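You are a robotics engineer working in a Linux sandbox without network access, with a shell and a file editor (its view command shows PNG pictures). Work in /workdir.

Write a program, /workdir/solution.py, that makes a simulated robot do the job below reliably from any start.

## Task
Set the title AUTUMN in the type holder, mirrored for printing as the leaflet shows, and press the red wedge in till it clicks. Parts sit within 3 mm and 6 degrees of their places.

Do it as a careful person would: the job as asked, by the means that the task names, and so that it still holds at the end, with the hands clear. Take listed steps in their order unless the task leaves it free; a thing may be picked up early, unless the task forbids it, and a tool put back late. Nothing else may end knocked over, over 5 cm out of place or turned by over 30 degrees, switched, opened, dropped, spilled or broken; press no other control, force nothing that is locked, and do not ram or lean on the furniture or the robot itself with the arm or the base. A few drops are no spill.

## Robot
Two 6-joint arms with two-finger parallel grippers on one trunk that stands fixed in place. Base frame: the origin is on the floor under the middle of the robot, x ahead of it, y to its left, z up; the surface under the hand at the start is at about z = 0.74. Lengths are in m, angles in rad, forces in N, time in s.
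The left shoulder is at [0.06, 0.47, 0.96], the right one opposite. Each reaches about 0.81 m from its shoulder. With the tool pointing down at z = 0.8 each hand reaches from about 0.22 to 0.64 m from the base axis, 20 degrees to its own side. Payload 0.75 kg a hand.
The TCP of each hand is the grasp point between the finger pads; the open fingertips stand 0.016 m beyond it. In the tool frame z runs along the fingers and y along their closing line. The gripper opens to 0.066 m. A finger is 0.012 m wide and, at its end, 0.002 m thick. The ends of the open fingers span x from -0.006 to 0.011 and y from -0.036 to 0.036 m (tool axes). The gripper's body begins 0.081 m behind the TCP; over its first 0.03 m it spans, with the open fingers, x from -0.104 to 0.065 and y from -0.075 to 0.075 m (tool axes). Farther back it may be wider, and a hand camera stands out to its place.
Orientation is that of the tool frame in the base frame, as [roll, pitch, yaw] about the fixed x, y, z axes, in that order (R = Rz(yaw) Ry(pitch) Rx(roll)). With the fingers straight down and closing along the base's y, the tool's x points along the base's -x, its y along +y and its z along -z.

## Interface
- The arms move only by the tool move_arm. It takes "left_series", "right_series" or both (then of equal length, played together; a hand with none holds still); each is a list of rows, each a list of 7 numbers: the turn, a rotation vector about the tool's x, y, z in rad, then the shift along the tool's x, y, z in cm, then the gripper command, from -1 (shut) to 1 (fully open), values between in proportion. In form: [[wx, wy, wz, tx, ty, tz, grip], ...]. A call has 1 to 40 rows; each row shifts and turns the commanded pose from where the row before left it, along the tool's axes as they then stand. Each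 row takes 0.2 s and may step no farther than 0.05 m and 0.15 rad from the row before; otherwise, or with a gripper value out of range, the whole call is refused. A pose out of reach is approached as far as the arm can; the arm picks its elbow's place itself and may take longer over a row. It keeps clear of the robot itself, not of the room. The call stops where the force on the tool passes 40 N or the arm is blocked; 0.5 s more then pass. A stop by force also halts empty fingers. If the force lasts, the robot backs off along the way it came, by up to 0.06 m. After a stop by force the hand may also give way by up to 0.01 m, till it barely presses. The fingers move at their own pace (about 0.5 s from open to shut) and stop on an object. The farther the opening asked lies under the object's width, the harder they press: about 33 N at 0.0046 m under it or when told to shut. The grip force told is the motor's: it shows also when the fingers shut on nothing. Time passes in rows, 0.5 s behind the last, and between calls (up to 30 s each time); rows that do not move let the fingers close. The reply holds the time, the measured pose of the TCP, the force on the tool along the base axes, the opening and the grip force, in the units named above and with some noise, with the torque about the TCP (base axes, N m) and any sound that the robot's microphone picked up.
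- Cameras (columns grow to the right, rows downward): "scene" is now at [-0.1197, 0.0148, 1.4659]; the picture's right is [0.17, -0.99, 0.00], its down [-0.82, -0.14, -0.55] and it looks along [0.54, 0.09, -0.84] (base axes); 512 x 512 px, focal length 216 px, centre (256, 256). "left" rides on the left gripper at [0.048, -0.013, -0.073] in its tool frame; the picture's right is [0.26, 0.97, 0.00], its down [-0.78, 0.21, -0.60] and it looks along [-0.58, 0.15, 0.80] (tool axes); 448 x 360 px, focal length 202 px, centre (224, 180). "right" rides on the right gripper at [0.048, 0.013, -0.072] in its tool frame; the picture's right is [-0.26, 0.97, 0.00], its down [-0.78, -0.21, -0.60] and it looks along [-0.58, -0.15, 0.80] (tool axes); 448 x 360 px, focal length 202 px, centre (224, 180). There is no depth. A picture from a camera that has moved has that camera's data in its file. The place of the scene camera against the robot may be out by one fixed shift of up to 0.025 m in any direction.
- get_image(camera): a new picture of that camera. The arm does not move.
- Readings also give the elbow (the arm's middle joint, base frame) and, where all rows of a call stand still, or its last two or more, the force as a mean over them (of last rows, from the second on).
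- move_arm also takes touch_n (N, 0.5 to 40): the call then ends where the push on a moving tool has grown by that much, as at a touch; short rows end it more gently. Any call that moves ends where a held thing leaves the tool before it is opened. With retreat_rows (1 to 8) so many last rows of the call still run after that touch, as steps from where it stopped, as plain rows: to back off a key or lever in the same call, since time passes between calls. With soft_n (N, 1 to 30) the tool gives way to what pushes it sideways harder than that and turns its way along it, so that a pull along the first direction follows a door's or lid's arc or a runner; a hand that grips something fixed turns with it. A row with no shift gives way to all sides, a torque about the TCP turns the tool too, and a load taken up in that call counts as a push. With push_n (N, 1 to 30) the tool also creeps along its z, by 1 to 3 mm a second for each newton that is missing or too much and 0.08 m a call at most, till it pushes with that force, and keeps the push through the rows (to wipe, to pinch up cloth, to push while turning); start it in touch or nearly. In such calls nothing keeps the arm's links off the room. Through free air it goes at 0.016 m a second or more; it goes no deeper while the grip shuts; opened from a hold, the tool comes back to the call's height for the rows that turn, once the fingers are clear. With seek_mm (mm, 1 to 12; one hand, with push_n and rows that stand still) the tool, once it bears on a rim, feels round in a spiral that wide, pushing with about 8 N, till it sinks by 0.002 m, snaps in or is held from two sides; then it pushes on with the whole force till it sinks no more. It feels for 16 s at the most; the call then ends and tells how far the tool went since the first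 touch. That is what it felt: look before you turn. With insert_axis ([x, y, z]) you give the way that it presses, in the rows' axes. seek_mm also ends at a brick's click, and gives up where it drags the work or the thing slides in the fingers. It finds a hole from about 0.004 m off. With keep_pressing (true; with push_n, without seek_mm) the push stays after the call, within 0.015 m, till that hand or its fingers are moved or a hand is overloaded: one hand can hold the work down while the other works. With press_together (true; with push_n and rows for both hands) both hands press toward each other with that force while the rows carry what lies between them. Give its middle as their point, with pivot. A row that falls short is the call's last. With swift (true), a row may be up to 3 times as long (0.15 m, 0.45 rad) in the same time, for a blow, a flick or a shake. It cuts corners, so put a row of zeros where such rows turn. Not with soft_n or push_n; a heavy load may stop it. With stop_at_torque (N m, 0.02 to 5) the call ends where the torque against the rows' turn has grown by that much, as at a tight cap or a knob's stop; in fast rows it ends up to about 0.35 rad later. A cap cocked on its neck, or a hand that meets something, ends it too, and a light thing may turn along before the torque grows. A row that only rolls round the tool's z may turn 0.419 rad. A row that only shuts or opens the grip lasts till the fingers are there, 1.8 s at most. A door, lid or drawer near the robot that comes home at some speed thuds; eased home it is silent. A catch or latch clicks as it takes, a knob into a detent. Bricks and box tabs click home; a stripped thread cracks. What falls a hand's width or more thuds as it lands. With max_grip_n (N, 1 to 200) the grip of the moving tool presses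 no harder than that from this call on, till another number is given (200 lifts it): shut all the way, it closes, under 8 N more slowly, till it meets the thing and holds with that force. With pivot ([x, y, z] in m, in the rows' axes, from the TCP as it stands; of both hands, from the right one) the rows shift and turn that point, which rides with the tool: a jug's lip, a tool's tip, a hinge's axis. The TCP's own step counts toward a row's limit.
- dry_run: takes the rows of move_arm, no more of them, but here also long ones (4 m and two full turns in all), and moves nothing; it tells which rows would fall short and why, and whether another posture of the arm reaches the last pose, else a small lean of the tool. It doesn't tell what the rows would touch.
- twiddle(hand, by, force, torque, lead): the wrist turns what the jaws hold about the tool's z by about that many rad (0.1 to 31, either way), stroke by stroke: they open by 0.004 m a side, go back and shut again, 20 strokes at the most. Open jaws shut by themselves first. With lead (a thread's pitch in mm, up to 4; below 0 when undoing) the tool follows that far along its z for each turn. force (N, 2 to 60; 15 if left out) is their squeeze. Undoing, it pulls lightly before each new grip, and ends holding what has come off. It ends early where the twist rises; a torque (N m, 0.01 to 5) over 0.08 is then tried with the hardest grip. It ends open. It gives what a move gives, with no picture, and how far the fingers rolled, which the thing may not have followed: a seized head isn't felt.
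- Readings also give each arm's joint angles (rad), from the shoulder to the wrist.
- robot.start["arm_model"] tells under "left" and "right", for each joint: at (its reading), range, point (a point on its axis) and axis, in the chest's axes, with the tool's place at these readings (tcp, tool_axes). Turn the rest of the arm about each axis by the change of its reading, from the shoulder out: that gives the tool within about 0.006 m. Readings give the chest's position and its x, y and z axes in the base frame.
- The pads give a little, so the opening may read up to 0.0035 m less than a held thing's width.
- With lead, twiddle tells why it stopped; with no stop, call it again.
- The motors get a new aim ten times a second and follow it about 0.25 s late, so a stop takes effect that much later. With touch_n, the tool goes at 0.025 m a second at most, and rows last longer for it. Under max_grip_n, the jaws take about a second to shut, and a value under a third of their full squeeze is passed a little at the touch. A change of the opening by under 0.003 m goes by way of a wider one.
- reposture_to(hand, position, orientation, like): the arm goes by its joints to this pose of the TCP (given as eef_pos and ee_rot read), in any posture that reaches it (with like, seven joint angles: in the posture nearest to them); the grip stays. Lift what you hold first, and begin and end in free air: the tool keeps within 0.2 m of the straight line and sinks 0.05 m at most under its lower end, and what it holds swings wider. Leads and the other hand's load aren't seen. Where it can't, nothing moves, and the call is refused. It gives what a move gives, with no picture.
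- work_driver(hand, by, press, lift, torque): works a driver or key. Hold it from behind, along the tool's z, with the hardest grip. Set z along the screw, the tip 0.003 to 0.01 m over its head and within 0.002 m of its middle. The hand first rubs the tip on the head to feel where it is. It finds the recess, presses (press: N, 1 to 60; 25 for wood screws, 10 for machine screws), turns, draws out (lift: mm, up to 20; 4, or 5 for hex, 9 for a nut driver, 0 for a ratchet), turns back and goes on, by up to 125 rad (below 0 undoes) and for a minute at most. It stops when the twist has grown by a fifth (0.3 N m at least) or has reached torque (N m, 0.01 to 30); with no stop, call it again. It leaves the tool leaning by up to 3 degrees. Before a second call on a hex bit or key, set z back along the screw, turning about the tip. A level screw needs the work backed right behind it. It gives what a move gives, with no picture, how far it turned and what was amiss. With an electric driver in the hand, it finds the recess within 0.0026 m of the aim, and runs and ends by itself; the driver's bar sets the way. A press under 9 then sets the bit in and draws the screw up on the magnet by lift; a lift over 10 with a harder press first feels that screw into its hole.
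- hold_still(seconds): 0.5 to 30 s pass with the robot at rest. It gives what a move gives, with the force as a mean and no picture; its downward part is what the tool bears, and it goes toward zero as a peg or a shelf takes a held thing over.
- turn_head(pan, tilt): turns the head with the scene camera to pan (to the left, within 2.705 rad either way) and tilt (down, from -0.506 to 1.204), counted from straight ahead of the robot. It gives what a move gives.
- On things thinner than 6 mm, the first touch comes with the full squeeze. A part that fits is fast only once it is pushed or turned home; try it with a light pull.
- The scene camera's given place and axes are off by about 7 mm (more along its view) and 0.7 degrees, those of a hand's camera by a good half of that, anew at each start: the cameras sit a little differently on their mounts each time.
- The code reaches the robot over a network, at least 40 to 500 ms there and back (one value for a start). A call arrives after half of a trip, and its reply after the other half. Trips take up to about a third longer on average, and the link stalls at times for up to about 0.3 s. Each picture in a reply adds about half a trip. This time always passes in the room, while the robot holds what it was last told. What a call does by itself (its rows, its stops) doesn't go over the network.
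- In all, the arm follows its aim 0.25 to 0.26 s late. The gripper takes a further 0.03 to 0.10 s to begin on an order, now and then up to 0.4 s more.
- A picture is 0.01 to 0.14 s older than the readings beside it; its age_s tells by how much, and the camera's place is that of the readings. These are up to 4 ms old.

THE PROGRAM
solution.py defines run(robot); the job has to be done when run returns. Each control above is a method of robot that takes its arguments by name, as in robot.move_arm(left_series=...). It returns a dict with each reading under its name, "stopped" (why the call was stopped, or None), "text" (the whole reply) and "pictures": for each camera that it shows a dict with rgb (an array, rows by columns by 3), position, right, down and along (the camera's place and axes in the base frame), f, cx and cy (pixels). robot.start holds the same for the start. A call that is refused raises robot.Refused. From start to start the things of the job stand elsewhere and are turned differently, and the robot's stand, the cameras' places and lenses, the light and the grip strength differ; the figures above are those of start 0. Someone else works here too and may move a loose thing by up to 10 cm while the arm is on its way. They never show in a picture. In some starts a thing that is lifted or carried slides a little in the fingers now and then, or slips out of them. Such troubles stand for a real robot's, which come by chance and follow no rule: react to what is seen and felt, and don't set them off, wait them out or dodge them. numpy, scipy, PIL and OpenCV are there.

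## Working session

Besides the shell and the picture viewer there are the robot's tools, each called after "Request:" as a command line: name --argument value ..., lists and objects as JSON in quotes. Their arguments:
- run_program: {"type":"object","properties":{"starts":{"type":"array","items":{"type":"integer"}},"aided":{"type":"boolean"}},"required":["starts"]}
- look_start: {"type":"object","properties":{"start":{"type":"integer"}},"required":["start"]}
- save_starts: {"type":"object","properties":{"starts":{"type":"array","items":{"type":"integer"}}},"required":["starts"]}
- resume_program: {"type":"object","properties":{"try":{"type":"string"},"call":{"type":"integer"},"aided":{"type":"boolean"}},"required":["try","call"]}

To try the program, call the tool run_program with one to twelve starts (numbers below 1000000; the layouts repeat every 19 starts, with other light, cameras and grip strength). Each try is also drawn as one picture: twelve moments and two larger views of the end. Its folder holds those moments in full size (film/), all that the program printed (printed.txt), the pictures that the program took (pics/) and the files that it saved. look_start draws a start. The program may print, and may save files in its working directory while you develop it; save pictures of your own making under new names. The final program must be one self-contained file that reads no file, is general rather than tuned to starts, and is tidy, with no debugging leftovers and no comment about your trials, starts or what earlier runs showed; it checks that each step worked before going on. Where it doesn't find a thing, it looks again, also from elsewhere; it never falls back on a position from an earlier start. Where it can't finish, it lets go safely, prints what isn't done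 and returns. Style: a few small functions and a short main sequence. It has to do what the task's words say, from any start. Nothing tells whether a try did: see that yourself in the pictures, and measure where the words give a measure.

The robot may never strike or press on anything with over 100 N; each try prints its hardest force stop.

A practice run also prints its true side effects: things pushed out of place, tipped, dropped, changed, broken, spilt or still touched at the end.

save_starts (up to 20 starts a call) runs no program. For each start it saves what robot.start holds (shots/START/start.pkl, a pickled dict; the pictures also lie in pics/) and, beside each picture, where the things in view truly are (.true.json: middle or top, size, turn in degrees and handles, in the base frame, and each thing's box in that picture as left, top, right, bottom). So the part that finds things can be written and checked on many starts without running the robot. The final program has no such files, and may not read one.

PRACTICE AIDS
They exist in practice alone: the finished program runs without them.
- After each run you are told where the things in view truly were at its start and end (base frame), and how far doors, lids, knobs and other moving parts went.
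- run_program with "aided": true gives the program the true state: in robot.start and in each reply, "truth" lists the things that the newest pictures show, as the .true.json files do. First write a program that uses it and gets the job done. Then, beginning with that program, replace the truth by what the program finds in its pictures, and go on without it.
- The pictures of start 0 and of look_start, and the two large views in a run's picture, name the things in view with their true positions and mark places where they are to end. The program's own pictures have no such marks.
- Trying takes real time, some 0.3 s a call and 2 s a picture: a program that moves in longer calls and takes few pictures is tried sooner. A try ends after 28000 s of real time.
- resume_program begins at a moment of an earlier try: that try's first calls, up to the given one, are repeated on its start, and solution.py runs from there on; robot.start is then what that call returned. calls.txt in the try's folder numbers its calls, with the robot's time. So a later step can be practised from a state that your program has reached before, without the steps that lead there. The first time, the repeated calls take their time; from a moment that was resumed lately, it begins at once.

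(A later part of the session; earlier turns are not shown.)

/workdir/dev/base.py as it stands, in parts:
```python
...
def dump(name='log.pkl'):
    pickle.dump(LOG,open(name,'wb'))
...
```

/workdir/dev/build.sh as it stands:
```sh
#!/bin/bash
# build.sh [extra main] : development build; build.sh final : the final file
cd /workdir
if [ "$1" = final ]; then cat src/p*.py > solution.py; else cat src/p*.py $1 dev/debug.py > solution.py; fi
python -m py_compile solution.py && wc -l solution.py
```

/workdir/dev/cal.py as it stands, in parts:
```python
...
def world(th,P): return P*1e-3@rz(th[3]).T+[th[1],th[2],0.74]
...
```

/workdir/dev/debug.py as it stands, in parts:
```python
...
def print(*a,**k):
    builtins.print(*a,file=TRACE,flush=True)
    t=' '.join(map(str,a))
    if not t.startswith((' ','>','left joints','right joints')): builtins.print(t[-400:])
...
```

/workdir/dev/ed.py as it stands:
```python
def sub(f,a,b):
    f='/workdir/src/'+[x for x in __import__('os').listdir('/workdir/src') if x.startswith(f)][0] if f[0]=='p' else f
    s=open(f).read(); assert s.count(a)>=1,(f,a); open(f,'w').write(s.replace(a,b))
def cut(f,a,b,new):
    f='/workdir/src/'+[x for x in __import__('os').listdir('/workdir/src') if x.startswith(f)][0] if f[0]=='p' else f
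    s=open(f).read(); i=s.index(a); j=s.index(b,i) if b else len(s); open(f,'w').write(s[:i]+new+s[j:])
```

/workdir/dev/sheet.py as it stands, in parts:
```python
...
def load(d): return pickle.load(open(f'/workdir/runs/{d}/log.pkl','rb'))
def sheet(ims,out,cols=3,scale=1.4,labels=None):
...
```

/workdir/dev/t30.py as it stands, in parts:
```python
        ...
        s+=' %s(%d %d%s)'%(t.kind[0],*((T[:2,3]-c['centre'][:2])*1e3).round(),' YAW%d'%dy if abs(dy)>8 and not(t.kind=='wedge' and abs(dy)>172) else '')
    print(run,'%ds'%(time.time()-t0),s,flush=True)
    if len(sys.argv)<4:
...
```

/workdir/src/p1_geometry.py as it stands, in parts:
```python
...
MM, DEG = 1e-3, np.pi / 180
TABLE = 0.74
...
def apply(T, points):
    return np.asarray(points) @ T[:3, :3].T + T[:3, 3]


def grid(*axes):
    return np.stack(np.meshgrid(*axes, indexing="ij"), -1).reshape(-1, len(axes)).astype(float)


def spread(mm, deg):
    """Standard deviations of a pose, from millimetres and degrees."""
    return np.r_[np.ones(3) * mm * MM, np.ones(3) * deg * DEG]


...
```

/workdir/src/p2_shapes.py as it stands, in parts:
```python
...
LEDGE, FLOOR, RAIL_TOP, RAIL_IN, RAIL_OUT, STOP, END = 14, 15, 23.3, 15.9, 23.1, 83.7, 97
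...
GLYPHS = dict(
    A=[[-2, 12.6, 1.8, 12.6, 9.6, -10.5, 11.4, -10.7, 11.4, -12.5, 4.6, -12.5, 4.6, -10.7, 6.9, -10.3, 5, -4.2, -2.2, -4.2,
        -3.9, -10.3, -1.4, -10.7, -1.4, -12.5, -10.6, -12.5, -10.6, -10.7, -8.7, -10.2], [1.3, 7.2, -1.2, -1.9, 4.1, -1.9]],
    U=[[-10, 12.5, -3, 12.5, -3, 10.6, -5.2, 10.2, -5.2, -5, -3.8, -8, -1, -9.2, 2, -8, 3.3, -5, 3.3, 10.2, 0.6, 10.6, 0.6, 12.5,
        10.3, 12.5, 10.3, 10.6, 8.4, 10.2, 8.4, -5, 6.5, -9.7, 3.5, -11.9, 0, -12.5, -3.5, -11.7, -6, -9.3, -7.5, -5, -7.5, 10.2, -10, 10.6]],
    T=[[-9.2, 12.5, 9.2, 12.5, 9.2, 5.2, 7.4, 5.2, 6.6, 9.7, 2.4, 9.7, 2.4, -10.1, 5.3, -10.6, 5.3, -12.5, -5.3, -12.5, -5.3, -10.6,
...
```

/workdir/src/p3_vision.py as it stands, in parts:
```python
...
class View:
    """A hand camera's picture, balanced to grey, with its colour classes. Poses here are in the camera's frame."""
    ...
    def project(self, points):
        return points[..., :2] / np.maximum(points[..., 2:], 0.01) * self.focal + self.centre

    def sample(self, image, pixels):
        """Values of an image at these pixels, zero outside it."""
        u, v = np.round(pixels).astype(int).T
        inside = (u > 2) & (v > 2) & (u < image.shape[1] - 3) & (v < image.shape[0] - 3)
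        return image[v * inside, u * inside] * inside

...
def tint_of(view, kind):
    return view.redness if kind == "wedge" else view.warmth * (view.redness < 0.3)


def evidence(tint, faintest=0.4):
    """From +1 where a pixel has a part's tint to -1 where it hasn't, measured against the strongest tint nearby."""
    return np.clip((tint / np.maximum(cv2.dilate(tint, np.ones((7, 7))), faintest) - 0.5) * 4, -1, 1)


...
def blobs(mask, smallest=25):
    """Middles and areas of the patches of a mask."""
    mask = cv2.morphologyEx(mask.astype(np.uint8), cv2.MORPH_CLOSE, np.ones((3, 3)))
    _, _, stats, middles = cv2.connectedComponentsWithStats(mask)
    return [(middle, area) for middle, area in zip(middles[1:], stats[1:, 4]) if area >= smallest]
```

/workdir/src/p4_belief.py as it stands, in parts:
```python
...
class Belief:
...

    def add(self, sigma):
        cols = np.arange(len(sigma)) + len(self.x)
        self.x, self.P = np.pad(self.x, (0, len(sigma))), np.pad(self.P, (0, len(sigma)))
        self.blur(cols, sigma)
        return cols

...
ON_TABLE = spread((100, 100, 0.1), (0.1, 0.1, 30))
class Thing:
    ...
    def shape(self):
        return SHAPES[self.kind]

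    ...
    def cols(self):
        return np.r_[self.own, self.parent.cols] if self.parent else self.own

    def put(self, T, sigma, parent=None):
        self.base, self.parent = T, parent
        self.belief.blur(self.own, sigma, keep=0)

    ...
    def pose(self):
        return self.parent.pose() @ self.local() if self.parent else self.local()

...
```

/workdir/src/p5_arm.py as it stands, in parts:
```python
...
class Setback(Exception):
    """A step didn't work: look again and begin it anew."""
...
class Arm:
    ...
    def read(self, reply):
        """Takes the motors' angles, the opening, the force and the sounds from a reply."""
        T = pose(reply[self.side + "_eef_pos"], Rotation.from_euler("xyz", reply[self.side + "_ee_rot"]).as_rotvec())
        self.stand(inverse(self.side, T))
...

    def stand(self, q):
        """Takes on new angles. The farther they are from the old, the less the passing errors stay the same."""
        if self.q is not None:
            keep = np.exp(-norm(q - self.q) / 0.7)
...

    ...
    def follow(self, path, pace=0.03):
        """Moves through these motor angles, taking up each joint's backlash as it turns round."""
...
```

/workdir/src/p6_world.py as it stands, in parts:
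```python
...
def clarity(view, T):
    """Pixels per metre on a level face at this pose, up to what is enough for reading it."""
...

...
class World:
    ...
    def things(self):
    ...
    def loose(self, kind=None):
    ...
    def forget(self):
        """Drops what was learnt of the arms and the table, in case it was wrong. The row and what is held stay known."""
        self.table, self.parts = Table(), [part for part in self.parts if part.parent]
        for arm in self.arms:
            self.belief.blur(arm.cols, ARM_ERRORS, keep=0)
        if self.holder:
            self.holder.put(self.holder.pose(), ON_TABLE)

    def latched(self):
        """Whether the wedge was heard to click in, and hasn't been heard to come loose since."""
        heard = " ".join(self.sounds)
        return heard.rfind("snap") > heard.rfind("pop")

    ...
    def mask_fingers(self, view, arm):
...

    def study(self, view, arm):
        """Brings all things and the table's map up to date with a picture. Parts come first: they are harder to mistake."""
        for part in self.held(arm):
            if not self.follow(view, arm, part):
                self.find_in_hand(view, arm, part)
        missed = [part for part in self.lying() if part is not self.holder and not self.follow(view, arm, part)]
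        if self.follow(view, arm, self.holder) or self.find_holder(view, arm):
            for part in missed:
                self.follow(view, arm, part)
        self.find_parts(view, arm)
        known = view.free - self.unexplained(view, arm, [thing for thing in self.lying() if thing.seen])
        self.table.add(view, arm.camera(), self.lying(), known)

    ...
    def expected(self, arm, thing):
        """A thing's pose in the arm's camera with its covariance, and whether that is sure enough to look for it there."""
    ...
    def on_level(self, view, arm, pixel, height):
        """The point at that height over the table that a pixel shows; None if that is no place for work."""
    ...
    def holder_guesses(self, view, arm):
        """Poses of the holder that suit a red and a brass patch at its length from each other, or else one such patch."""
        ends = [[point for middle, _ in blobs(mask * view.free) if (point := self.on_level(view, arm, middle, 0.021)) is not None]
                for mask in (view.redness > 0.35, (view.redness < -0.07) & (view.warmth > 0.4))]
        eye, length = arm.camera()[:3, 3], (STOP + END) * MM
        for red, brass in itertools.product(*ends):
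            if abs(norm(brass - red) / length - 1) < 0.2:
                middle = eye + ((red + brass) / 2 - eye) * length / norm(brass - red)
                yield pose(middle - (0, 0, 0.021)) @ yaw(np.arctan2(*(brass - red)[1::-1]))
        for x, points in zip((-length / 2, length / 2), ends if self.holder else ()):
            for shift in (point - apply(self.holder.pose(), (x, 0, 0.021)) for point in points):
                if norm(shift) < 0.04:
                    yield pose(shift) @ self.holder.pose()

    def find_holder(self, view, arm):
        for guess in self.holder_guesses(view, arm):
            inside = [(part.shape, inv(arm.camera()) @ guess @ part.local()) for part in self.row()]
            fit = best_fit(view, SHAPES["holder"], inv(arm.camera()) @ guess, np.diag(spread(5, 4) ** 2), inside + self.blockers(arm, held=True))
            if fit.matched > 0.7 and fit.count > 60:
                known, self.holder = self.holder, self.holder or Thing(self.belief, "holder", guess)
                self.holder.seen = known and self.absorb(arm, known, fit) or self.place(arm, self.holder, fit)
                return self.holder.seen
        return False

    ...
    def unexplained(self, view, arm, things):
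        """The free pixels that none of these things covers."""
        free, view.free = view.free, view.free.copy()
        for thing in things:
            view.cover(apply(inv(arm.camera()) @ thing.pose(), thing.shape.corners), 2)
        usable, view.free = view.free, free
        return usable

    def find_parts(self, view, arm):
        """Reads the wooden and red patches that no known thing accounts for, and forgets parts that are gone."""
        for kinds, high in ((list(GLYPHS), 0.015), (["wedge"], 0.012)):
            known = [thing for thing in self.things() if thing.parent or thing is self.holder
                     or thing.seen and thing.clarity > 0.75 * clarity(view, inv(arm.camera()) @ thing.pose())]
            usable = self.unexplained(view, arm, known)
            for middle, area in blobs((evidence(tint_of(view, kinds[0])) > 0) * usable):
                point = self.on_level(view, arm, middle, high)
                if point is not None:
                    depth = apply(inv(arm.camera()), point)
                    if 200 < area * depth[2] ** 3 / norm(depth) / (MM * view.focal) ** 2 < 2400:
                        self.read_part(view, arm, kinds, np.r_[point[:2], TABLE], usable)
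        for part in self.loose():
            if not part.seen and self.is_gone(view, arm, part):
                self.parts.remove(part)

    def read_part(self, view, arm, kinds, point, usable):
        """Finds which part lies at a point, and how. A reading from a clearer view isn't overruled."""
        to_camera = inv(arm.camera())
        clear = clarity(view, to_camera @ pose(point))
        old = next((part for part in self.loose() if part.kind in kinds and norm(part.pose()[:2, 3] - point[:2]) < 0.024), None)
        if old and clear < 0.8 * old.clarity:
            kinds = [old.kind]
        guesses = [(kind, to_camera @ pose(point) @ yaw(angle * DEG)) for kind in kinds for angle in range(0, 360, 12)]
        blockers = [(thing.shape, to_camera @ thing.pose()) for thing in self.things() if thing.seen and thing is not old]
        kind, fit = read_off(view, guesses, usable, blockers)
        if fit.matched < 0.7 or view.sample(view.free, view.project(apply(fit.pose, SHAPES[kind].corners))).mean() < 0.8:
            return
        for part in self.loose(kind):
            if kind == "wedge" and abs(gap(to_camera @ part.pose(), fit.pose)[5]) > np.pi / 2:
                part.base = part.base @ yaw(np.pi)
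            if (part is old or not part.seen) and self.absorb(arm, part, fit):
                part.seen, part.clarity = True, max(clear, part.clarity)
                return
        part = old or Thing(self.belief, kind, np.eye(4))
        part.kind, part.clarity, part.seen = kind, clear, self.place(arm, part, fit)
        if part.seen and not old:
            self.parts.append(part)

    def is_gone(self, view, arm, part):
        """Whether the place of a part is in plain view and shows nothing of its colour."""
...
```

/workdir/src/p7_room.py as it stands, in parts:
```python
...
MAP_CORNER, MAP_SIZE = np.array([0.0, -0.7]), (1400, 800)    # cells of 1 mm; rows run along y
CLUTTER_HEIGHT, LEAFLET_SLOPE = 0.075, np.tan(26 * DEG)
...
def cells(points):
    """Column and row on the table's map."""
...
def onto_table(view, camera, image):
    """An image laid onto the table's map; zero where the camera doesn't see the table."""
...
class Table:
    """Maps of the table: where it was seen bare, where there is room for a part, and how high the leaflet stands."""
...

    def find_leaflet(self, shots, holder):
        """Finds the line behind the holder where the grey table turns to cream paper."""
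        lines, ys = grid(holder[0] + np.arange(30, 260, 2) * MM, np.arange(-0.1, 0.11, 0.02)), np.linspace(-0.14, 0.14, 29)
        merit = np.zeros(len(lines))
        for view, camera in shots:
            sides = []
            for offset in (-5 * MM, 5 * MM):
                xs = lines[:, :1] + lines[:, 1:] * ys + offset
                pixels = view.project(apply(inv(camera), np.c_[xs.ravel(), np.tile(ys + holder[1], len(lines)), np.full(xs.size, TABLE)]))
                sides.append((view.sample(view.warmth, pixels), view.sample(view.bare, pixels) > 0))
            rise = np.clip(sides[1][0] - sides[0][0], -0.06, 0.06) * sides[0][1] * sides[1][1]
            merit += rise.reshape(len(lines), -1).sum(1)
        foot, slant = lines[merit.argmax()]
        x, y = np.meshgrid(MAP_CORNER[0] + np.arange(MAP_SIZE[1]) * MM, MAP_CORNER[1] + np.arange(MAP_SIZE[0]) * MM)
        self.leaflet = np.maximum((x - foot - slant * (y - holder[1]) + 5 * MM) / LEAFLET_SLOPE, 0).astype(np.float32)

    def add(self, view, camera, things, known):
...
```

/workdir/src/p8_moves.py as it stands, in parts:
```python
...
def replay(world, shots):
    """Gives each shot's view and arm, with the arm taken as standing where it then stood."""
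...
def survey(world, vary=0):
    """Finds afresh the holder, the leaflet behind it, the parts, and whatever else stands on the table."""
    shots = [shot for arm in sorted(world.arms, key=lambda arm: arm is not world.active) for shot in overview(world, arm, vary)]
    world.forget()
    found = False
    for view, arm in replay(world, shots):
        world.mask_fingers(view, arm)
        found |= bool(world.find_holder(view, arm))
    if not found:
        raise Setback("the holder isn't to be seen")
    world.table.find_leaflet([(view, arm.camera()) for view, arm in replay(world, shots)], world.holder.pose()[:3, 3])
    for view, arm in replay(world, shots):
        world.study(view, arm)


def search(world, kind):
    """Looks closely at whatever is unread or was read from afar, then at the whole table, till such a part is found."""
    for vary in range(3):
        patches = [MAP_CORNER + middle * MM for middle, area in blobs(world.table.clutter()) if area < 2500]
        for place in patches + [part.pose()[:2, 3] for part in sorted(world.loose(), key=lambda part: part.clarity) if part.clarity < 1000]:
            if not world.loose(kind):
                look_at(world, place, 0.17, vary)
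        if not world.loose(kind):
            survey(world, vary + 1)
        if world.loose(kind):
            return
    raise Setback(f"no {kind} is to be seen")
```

```bash
cd /workdir; cat > /tmp/e.py <<'EOF'
exec(open('dev/ed.py').read())
cut('p7','    def find_leaflet(','    def add(','''    def find_leaflet(self, shots):
        """Finds the line where the grey table turns to cream paper."""
        lines, ys = grid(np.arange(440, 720, 2) * MM, np.arange(-0.1, 0.11, 0.02)), np.linspace(-0.2, 0.2, 41)
        merit = np.zeros(len(lines))
        for view, camera in shots:
            sides = []
            for offset in (-5 * MM, 5 * MM):
                xs = lines[:, :1] + lines[:, 1:] * ys + offset
                pixels = view.project(apply(inv(camera), np.c_[xs.ravel(), np.tile(ys, len(lines)), np.full(xs.size, TABLE)]))
                sides.append((view.sample(view.warmth, pixels), view.sample(view.bare, pixels) > 0))
            rise = np.clip(sides[1][0] - sides[0][0], -0.06, 0.06) * sides[0][1] * sides[1][1]
            merit += rise.reshape(len(lines), -1).sum(1)
        foot, slant = lines[merit.argmax()]
        x, y = np.meshgrid(MAP_CORNER[0] + np.arange(MAP_SIZE[1]) * MM, MAP_CORNER[1] + np.arange(MAP_SIZE[0]) * MM)
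        self.leaflet = np.maximum((x - foot - slant * y + 5 * MM) / LEAFLET_SLOPE, 0).astype(np.float32)

''')
cut('p8','''    world.forget()
''','def search(','''    world.forget()
    for view, arm in replay(world, shots):
        world.mask_fingers(view, arm)
    # The first round, on the parts alone, learns how the cameras truly stand.
    found = False
    for take_in in (world.study_parts, world.study):
        world.table.find_leaflet([(view, arm.camera()) for view, arm in replay(world, shots)])
        for view, arm in replay(world, shots):
            take_in(view, arm)
            found = found or world.holder and world.holder.seen
    if not found:
        raise Setback("the holder isn't to be seen")


''')
sub('p6','''    def study(self, view, arm):''','''    def study_parts(self, view, arm):
        for part in self.loose():
            self.follow(view, arm, part)
        self.find_parts(view, arm)

    def study(self, view, arm):''')
sub('p6','if self.follow(view, arm, self.holder) or self.find_holder(view, arm):','if self.holder and self.follow(view, arm, self.holder) or self.find_holder(view, arm):')
sub('p6','''            self.holder.put(self.holder.pose(), ON_TABLE)
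''','''            self.holder.put(self.holder.pose(), ON_TABLE)
        for thing in self.things():
            thing.seen = False
''')
sub('p6','''        eye, length = arm.camera()[:3, 3], (STOP + END) * MM
''','''        length = (STOP + END) * MM
''')
sub('p6','''            if abs(norm(brass - red) / length - 1) < 0.2:
                middle = eye + ((red + brass) / 2 - eye) * length / norm(brass - red)
                yield pose(middle - (0, 0, 0.021))''','''            if abs(norm(brass - red) - length) < 0.025:
                yield pose((red + brass) / 2 - (0, 0, 0.021))''')
sub('p6','np.diag(spread(5, 4) ** 2), inside','np.diag(spread((4, 4, 1.5), (0.6, 0.6, 2)) ** 2), inside')
sub('p6','''thing.shape.corners), 2)
        usable''','''thing.shape.corners), 2 if thing.seen or self.expected(arm, thing)[2] else 25)
        usable''')
sub('/workdir/dev/t30.py',"    print(run,'%ds'","""    foot=lambda m,y: (m[int((y+0.7)*1000)]>0).argmax()
    s+=' leaflet '+' '.join(str(foot(w.table.leaflet,y)-foot(L['table']['leaflet'],y)) for y in (-0.2,0,0.2))
    print(run,'%ds'""")
EOF
python /tmp/e.py; (python dev/t30.py 018_start9 018_start0 018_start3 018_start4 018_start7 018_start8 018_start10 & python dev/t30.py 018_start13 017_start1 017_start2 017_start5 017_start11 017_start12 017_start14; wait)
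```

```text
018_start9 9s  W(-11 -4) N(-7 -2) U(-7 -4) w(-5 -3) A(-11 -5) V(-9 -5) M(-10 -8) U(-13 -7) T(-13 -8) h(-10 -7) leaflet -6 -1 2
018_start13 9s  U(1 -4) A(1 -2) T(1 -3) N(3 -3) V(2 -4) W(1 -5) U(3 -7) M(3 -9) w(1 -6) w(92 73 YAW-87) h(3 -4) leaflet 3 7 11
017_start1 7s  V(0 -2) A(0 1) N(3 -1) w(1 -2) W(-1 -3) M(-2 -6) T(0 -6) U(0 -7) w(82 -193) U(-1 -9) h(0 -4) leaflet 13 13 13
018_start0 10s  U(-4 -5) V(-3 -5) N(0 -5) A(0 -3) w(-3 -5) w(185 -16 YAW9) W(-4 -4) T(-5 -7) U(-5 -7) M(-4 -8) h(-3 -8) leaflet -9 -4 -1
017_start2 12s  W(-3 -3) U(-1 2) A(2 1) w(2 2) N(-3 -5) V(-1 -2) w(70 -117) U(-3 -4) M(-3 -6) T(-3 -9) h(-2 -5) leaflet 1 14 25
018_start3 10s  N(-11 4) V(-10 1) w(-11 6) U(-10 2) W(-11 -1) M(-10 -4) T(-9 -4) U(-6 -3) A(-9 -1) h(-8 -1) leaflet 43 19 -5
018_start4 8s  W(-5 -3) T(-5 -1) N(-3 0) M(-2 -2) A(-2 0) w(-5 -4) w(172 163 YAW25) V(-4 -3) U(-4 -5) U(-5 -5) h(-4 -4) leaflet 0 5 8
017_start5 10s  W(-3 -1) U(-5 1) A(-5 3) w(-19 234 YAW-168) N(-5 0) V(-3 1) w(1 1) M(-1 -1) T(-1 -1) U(2 -3) h(-3 1) leaflet 13 9 5
018_start7 9s  M(-3 -3) W(-3 -2) A(-4 -2) w(-2 0) N(-3 -3) V(-3 -2) w(68 -68 YAW170) U(-3 -4) T(-1 -4) U(-1 -6) h(-2 -2) leaflet 31 11 -9
017_start11 12s  W(-6 1) N(-7 4) w(151 239) U(-5 1) A(-6 3) V(-6 3) T(-5 -1) M(-5 -1) w(-6 1) U(-4 2) h(-5 3) leaflet 29 70 109
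018_start8 11s  A(-1 4) V(-2 1) N(-2 3) w(-1 4) T(-1 3) U(0 3) W(-3 0) M(-2 -4) U(-4 -3) h(-2 -1) leaflet 4 12 20
017_start12 10s  W(4 -6) A(7 -3) V(6 -6) N(10 -4) T(5 -8) M(4 -12) w(9 -1) U(1 -9) U(2 -14) h(7 -8) leaflet -12 0 12
018_start10 10s  V(3 1) N(3 2) U(4 2) w(2 -1) w(106 121 YAW-94) W(2 0) T(2 5) A(5 3) U(5 4) M(3 -3) h(3 -1) leaflet 1 1 1
017_start14 11s  W(-4 -6) N(-4 -4) A(-2 -4) T(-5 -8) U(-4 -8) w(238 317 YAW32) M(-5 -9) U(-3 -10) w(-4 -10) V(-3 -5) h(-4 -6) leaflet -29 -40 -53
```

```bash
cd /workdir; cat > /tmp/e.py <<'EOF'
exec(open('dev/ed.py').read())
old=open('src_bak2/p7_room.py').read(); i=old.index('    def find_leaflet('); j=old.index('    def add(')
cut('p7','    def find_leaflet(','    def add(',old[i:j])
cut('p8','''    world.forget()
''','def search(','''    world.forget()
    for view, arm in replay(world, shots):
        world.mask_fingers(view, arm)
        world.level(view, arm)
    if not any([world.find_holder(view, arm) for view, arm in replay(world, shots)]):
        raise Setback("the holder isn't to be seen")
    world.table.find_leaflet([(view, arm.camera()) for view, arm in replay(world, shots)], world.holder.pose()[:3, 3])
    for view, arm in replay(world, shots):
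        world.study(view, arm)


''')
cut('p6','    def study_parts(','    def study(','''    def level(self, view, arm):
        """Learns how a camera truly stands over the table from the near blocks, which are hard to mistake."""
        for part in self.loose():
            self.follow(view, arm, part)
        self.find_parts(view, arm, list(GLYPHS), 0.45)

''')
sub('p6','''        self.find_parts(view, arm)
        known''','''        self.find_parts(view, arm, list(GLYPHS))
        self.find_parts(view, arm, ["wedge"])
        self.parts = [part for part in self.parts if part.parent or part.seen or not self.is_gone(view, arm, part)]
        known''')
cut('p6','    def find_parts(','    def read_part(','''    def find_parts(self, view, arm, kinds, farthest=0.7):
        """Reads the patches of these parts' colour that no known thing accounts for."""
        known = [thing for thing in self.things() if thing.parent or thing is self.holder
                 or thing.seen and thing.clarity > 0.75 * clarity(view, inv(arm.camera()) @ thing.pose())]
        usable = self.unexplained(view, arm, known)
        for middle, area in blobs((evidence(tint_of(view, kinds[0])) > 0) * usable):
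            point = self.on_level(view, arm, middle, 0.014)
            if point is not None and point[0] < farthest:
                depth = apply(inv(arm.camera()), point)
                if 200 < area * depth[2] ** 3 / norm(depth) / (MM * view.focal) ** 2 < 2400:
                    self.read_part(view, arm, kinds, np.r_[point[:2], TABLE], usable)

''')
sub('p6','''        for thing in self.things():
            thing.seen = False
''','''        for thing in self.things():
            thing.seen = False
''')
EOF
python /tmp/e.py; (python dev/t30.py 018_start9 018_start0 018_start3 018_start4 018_start7 018_start8 018_start10 & python dev/t30.py 018_start13 017_start1 017_start2 017_start5 017_start11 017_start12 017_start14; wait)
```

```text
018_start13 7s  U(0 -3) A(0 -1) T(0 -2) N(2 -1) V(1 -3) W(0 -4) U(2 -6) M(3 -8) w(1 -6) h(1 -2) leaflet -9 -1 7
018_start9 8s  W(-13 -5) N(-9 -3) U(-9 -4) A(-13 -5) V(-11 -5) M(-12 -8) U(-15 -7) T(-14 -8) w(-8 -3) h(-12 -7) leaflet -6 -6 -6
017_start1 7s  V(-3 -2) A(-3 1) N(-1 0) W(-4 -3) M(-4 -5) T(-2 -5) U(-2 -6) U(-3 -7) w(-2 -1) h(-3 -3) leaflet 9 9 9
018_start0 8s  U(-3 -6) V(-2 -6) A(0 -4) W(-3 -5) T(-4 -8) U(-5 -8) N(0 -5) w(-2 -5) M(-3 -9) h(-2 -8) leaflet -9 -5 -1
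017_start2 10s  W(-6 -2) U(-4 1) N(-6 -4) V(-4 -1) U(-6 -3) M(-6 -5) A(-2 0) w(-2 1) T(-5 -7) h(-5 -3) leaflet -25 -5 15
018_start3 8s  N(-14 2) V(-13 0) U(-14 1) W(-14 -2) M(-14 -5) T(-12 -5) A(-13 -2) w(-14 4) U(-11 -3) h(-13 -2) leaflet 37 9 -19
018_start4 7s  W(-6 -4) T(-6 -2) N(-4 -1) V(-5 -4) U(-5 -5) U(-5 -6) M(-4 -3) A(-4 -1) w(-6 -5) h(-5 -5) leaflet -3 1 5
017_start5 8s  W(-5 0) U(-7 2) A(-7 4) N(-7 0) V(-5 1) w(-2 2) M(-3 0) T(-3 0) U(-1 -1) h(-6 3) leaflet 3 -1 -5
018_start7 8s  M(-5 -2) W(-6 -2) A(-6 -1) N(-5 -2) V(-5 -1) U(-5 -3) w(-5 0) T(-4 -3) U(-4 -4) h(-5 -1) leaflet 20 0 -20
017_start11 10s  W(-7 1) N(-8 4) U(-6 1) A(-7 3) V(-7 3) T(-6 -1) M(-6 -1) w(-7 1) U(-5 2) h(-7 3) leaflet 24 64 104
018_start8 8s  A(-2 3) V(-4 0) N(-3 2) T(-3 2) W(-4 -1) U(-6 -3) M(-4 -4) w(-2 3) U(-1 1) h(-4 -2) leaflet 1 9 17
017_start12 8s  W(2 -6) A(5 -3) V(4 -6) T(3 -7) M(1 -11) U(-1 -9) U(0 -13) N(7 -4) w(6 -1) h(4 -7) leaflet -17 -9 -1
018_start10 8s  V(2 1) N(2 1) W(1 0) T(1 4) U(2 2) w(1 -1) A(3 2) U(4 3) M(1 -3) h(2 -1) leaflet -8 -4 0
017_start14 8s  W(-6 -6) N(-5 -3) A(-4 -4) T(-6 -7) U(-6 -7) M(-6 -8) V(-5 -5) U(-5 -9) w(-5 -9) h(-6 -6) leaflet -8 -8 -8
```

```bash
cd /workdir; python - <<'EOF'
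s=open('dev/t30.py').read()
s=s.replace("""s+=' leaflet '+' '.join(str(foot(w.table.leaflet,y)-foot(L['table']['leaflet'],y)) for y in (-0.2,0,0.2))""","""Wp=w.loose('W')[0].pose()[:2,3]; s=' W %s h %s leaflet '%(Wp.round(3),w.holder.pose()[:2,3].round(3))+' '.join('%d/%d'%(foot(w.table.leaflet,Wp[1]+y)-Wp[0]*1e3,foot(L['table']['leaflet'],Wp[1]+y)-Wp[0]*1e3) for y in (-0.15,0,0.15)); pickle.dump([(v.rgb,v.warmth,v.bare,v.focal,v.centre,a.camera()) for v,a in replay(w,shots)]+[w.holder.pose(),Wp],open('/tmp/leaf_%s.pkl'%run,'wb'))""")
open('dev/t32.py','w').write(s)
EOF
(python dev/t32.py 018_start9 018_start0 018_start3 018_start4 018_start7 018_start8 018_start10 & python dev/t32.py 018_start13 017_start1 017_start2 017_start5 017_start11 017_start12 017_start14; wait); cat > dev/t33.py <<'EOF'
exec(open('/workdir/dev/rep.py').read())
ims=[]
for run in sys.argv[1:]:
    D=pickle.load(open('/tmp/leaf_%s.pkl'%run,'rb')); acc=np.zeros((*MAP_SIZE,3)); n=np.zeros(MAP_SIZE)
    for rgb,warm,bare,f,c,cam in D[:-2]:
        v=View.__new__(View); v.focal,v.centre=f,c
        m=onto_table(v,cam,bare)>0.9; acc+=np.dstack([onto_table(v,cam,warm)]*3)*m[...,None]; n+=m
    im=np.clip(128+acc/np.maximum(n,1)[...,None]*1200,0,255)*(n>0)[...,None]
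    x=int(D[-1][0]*1e3)+250; im[::6,x]=(255,0,0)
    ims.append(im[300:1100,300:780].transpose(1,0,2)[::-1,::-1].astype(np.uint8).copy())
sheet(ims,'a.png',2,0.9,sys.argv[1:])
EOF
python dev/t33.py 017_start11 018_start3 017_start2 018_start7
```

```text
018_start13 7s  W [ 0.326 -0.071] h [ 0.476 -0.005] leaflet 223/232 223/226 223/220
018_start9 8s  W [0.313 0.028] h [0.464 0.057] leaflet 227/233 227/233 227/233
017_start1 7s  W [ 0.272 -0.07 ] h [ 0.405 -0.04 ] leaflet 229/220 229/220 229/220
018_start0 7s  W [0.323 0.028] h [ 0.492 -0.015] leaflet 218/226 221/226 224/226
018_start3 8s  W [ 0.312 -0.069] h [ 0.468 -0.051] leaflet 235/195 226/207 217/219
017_start2 9s  W [ 0.37  -0.019] h [ 0.529 -0.029] leaflet 200/222 209/216 218/210
018_start4 6s  W [0.32  0.029] h [0.483 0.008] leaflet 213/214 216/214 219/214
017_start5 8s  W [ 0.371 -0.017] h [0.517 0.053] leaflet 218/216 215/216 212/216
018_start7 7s  W [0.32  0.031] h [0.472 0.038] leaflet 222/210 222/225 222/240
017_start11 9s  W [ 0.369 -0.016] h [0.512 0.043] leaflet 235/204 250/189 265/174
018_start8 8s  W [ 0.322 -0.118] h [ 0.475 -0.119] leaflet 227/229 227/223 227/217
017_start12 8s  W [0.328 0.027] h [0.484 0.091] leaflet 222/237 219/228 216/219
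018_start10 7s  W [0.377 0.033] h [ 0.513 -0.026] leaflet 178/185 178/182 178/179
017_start14 8s  W [ 0.37  -0.023] h [0.512 0.025] leaflet 242/251 257/266 272/281
```

View /workdir/pics/a.png

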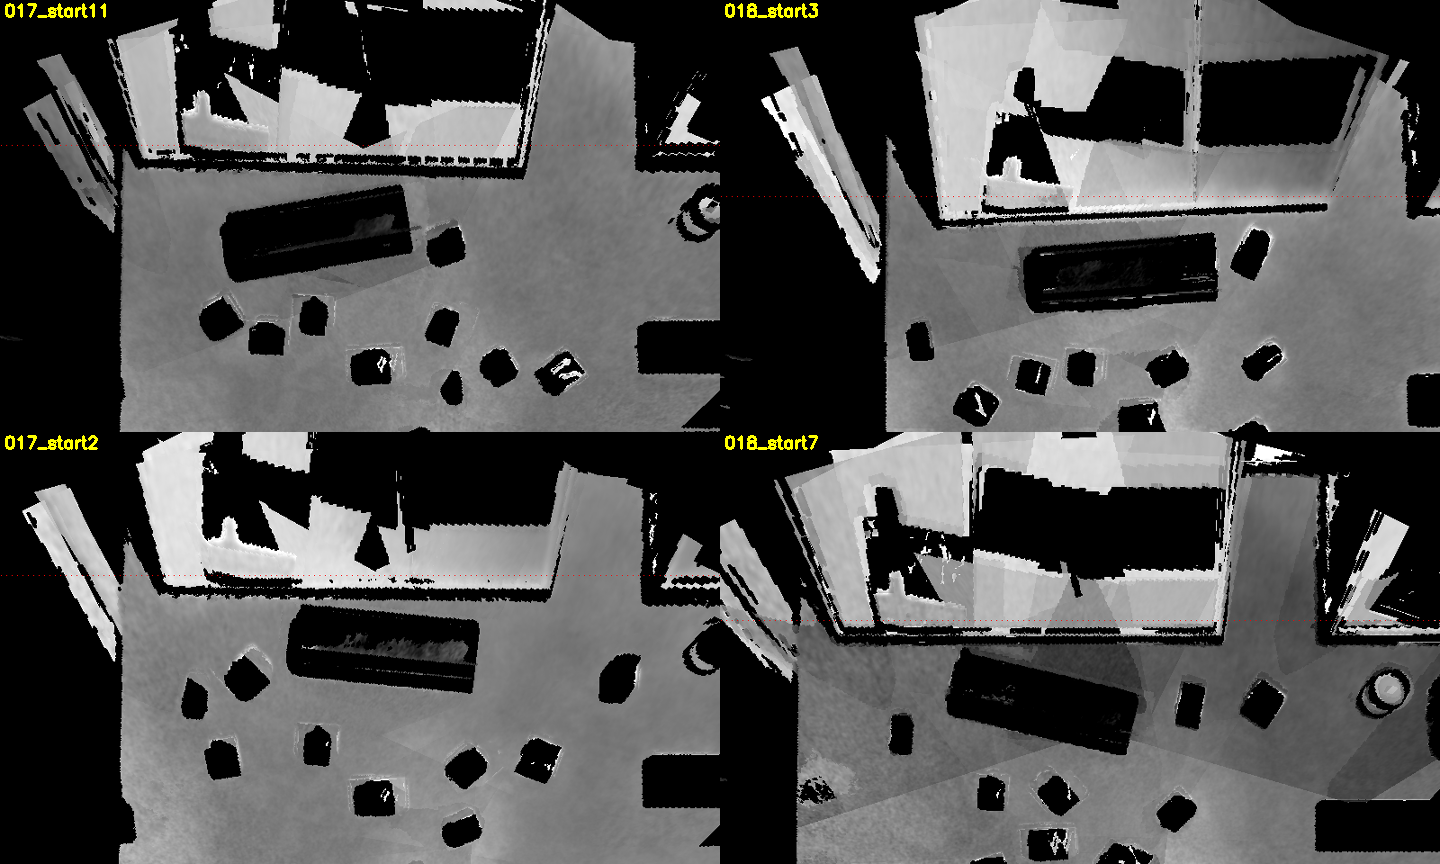

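```bash
cd /workdir; cat > /tmp/e.py <<'EOF'
exec(open('dev/ed.py').read())
cut('p7','    def find_leaflet(','    def add(','''    def find_leaflet(self, shots, holder):
        """Finds the line behind the holder that best parts the grey table from the cream paper."""
        column, row = cells(holder)
        cream = np.full(MAP_SIZE, 0.05)
        for view, camera in shots:
            bare, warmth = onto_table(view, camera, view.bare) > 0.9, onto_table(view, camera, view.warmth)
            grey = warmth[:, :column + 30][bare[:, :column + 30]]
            if len(grey) > 1000:
                cream += bare * np.clip((warmth - np.median(grey)) / 0.022 - 1, -1, 1)
        behind = cream[:, column + 260::-1].cumsum(1)[:, ::-1]
        lines, rows = grid(column + np.arange(30, 230), np.arange(-0.1, 0.105, 0.01)), np.arange(-130, 131, 2)
        foot, slant = lines[behind[row + rows, np.round(lines[:, :1] + lines[:, 1:] * rows).astype(int)].sum(1).argmax()]
        beyond = np.arange(MAP_SIZE[1]) - foot - slant * (np.arange(MAP_SIZE[0])[:, None] - row)
        self.leaflet = np.maximum((beyond + 3) * MM / LEAFLET_SLOPE, 0).astype(np.float32)

''')
EOF
python /tmp/e.py; cat > dev/t33.py <<'EOF'
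exec(open('/workdir/dev/rep.py').read())
ims=[]; runs=[f[10:-4] for f in sorted(glob.glob('/tmp/leaf_*.pkl'))]
for run in runs:
    D=pickle.load(open('/tmp/leaf_%s.pkl'%run,'rb')); acc=np.zeros((*MAP_SIZE,3)); n=np.zeros(MAP_SIZE); S=[]
    for rgb,warm,bare,f,c,cam in D[:-2]:
        v=View.__new__(View); v.focal,v.centre,v.warmth,v.plain,v.free=f,c,warm,bare,1; S.append((v,cam))
        m=onto_table(v,cam,bare)>0.9; acc+=np.dstack([onto_table(v,cam,warm)]*3)*m[...,None]; n+=m
    im=np.clip(128+acc/np.maximum(n,1)[...,None]*1200,0,255)*(n>0)[...,None]
    t=Table(); t.find_leaflet(S,D[-2][:3,3]); x=(t.leaflet>0).argmax(1); im[np.arange(1400),x]=(255,0,0); im[np.arange(1400),x-1]=(255,0,0)
    ims.append(im[400:1000,420:680].transpose(1,0,2)[::-1,::-1].astype(np.uint8).copy())
sheet(ims,'a.png',3,0.8,runs)
EOF
python dev/t33.py
```

```text
(no output)
```

View /workdir/pics/a.png

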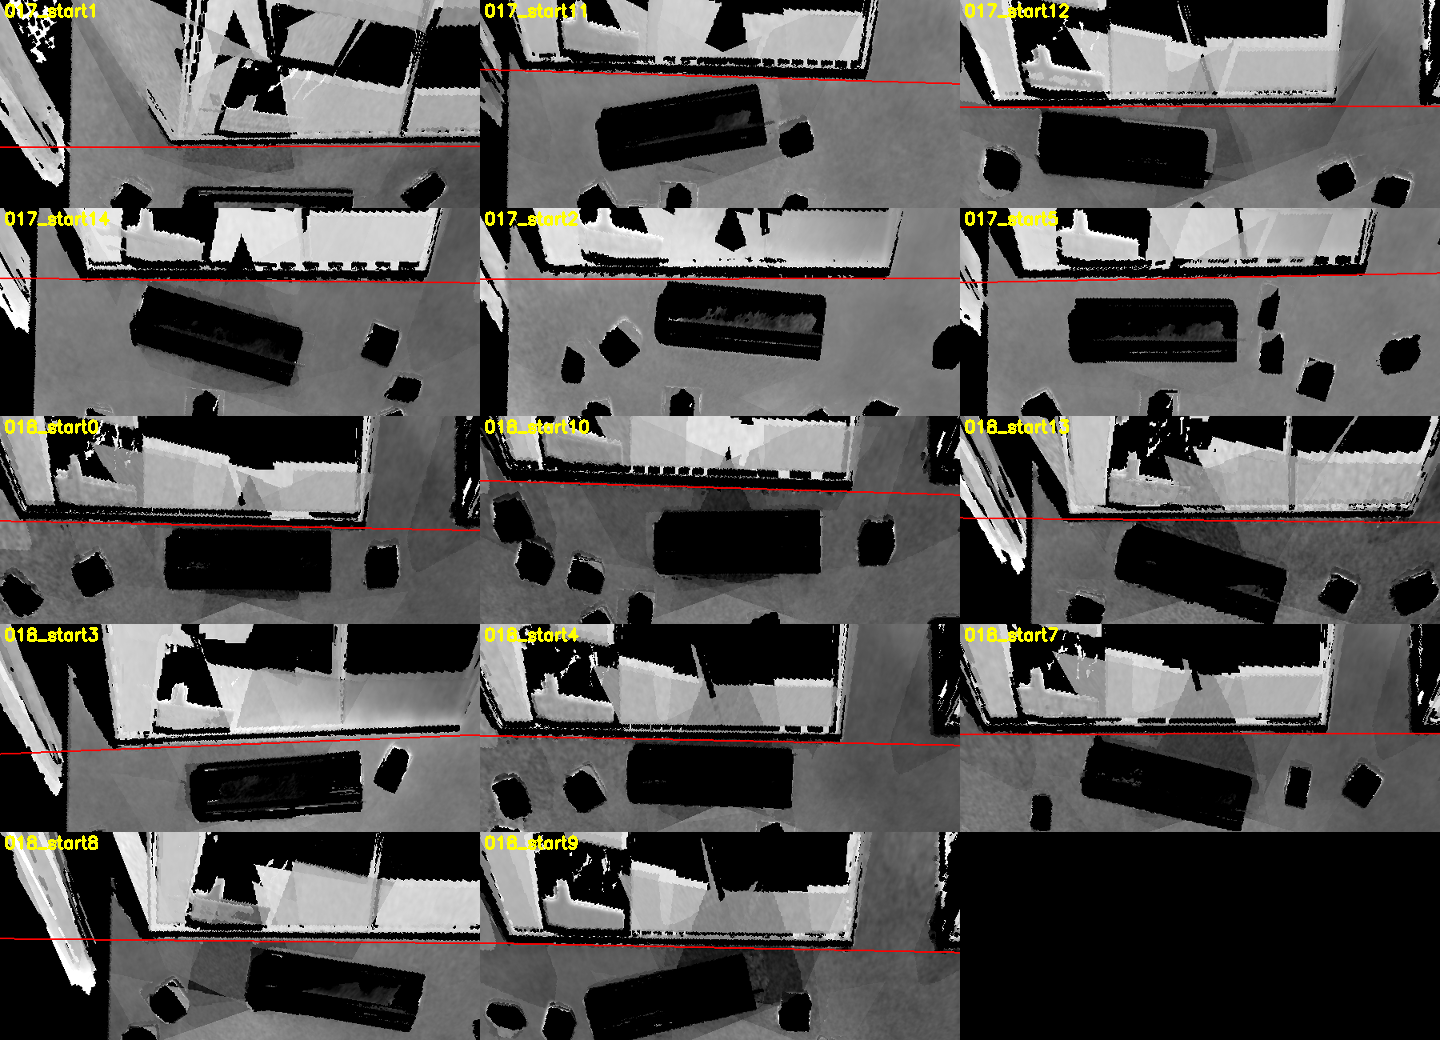

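```bash
cd /workdir; cat > /tmp/e.py <<'EOF'
exec(open('dev/ed.py').read())
sub('p7','np.maximum((beyond + 3) * MM / LEAFLET_SLOPE, 0)','np.maximum(beyond * MM / LEAFLET_SLOPE, 0)')
sub('p6','''    def latched(self):''','''    def anchor(self):
        """Counts all places from the holder's, so that the table's maps stay true while the arms' errors are learnt."""
        change = np.eye(len(self.belief.x))
        for axis in (0, 1):
            places = [thing.own[axis] for thing in self.things() if not thing.parent] + [arm.cols[6 + axis] for arm in self.arms]
            change[places, self.holder.own[axis]] -= 1
        self.belief.P = change @ self.belief.P @ change.T

    def latched(self):''')
sub('p8','''    world.table.find_leaflet(''','''    world.anchor()
    world.table.find_leaflet(''')
EOF
python /tmp/e.py; python dev/t30.py 018_start9 018_start3 018_start7; dev/build.sh
```

```text
018_start9 8s  W(-12 -5) N(-8 -3) U(-8 -4) A(-12 -6) V(-11 -5) M(-12 -8) U(-14 -8) T(-13 -8) w(-7 -3) h(-11 -7) leaflet -11 -7 -3
018_start3 8s  N(-14 3) V(-14 1) U(-14 2) W(-15 -1) M(-14 -4) T(-13 -4) A(-13 -1) w(-14 5) U(-11 -2) h(-14 -1) leaflet 35 9 -17
018_start7 7s  M(-6 -2) W(-6 -2) A(-7 -1) N(-6 -2) V(-6 -1) U(-6 -3) w(-6 0) T(-5 -3) U(-5 -4) h(-6 0) leaflet 19 1 -17
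1470 solution.py
```

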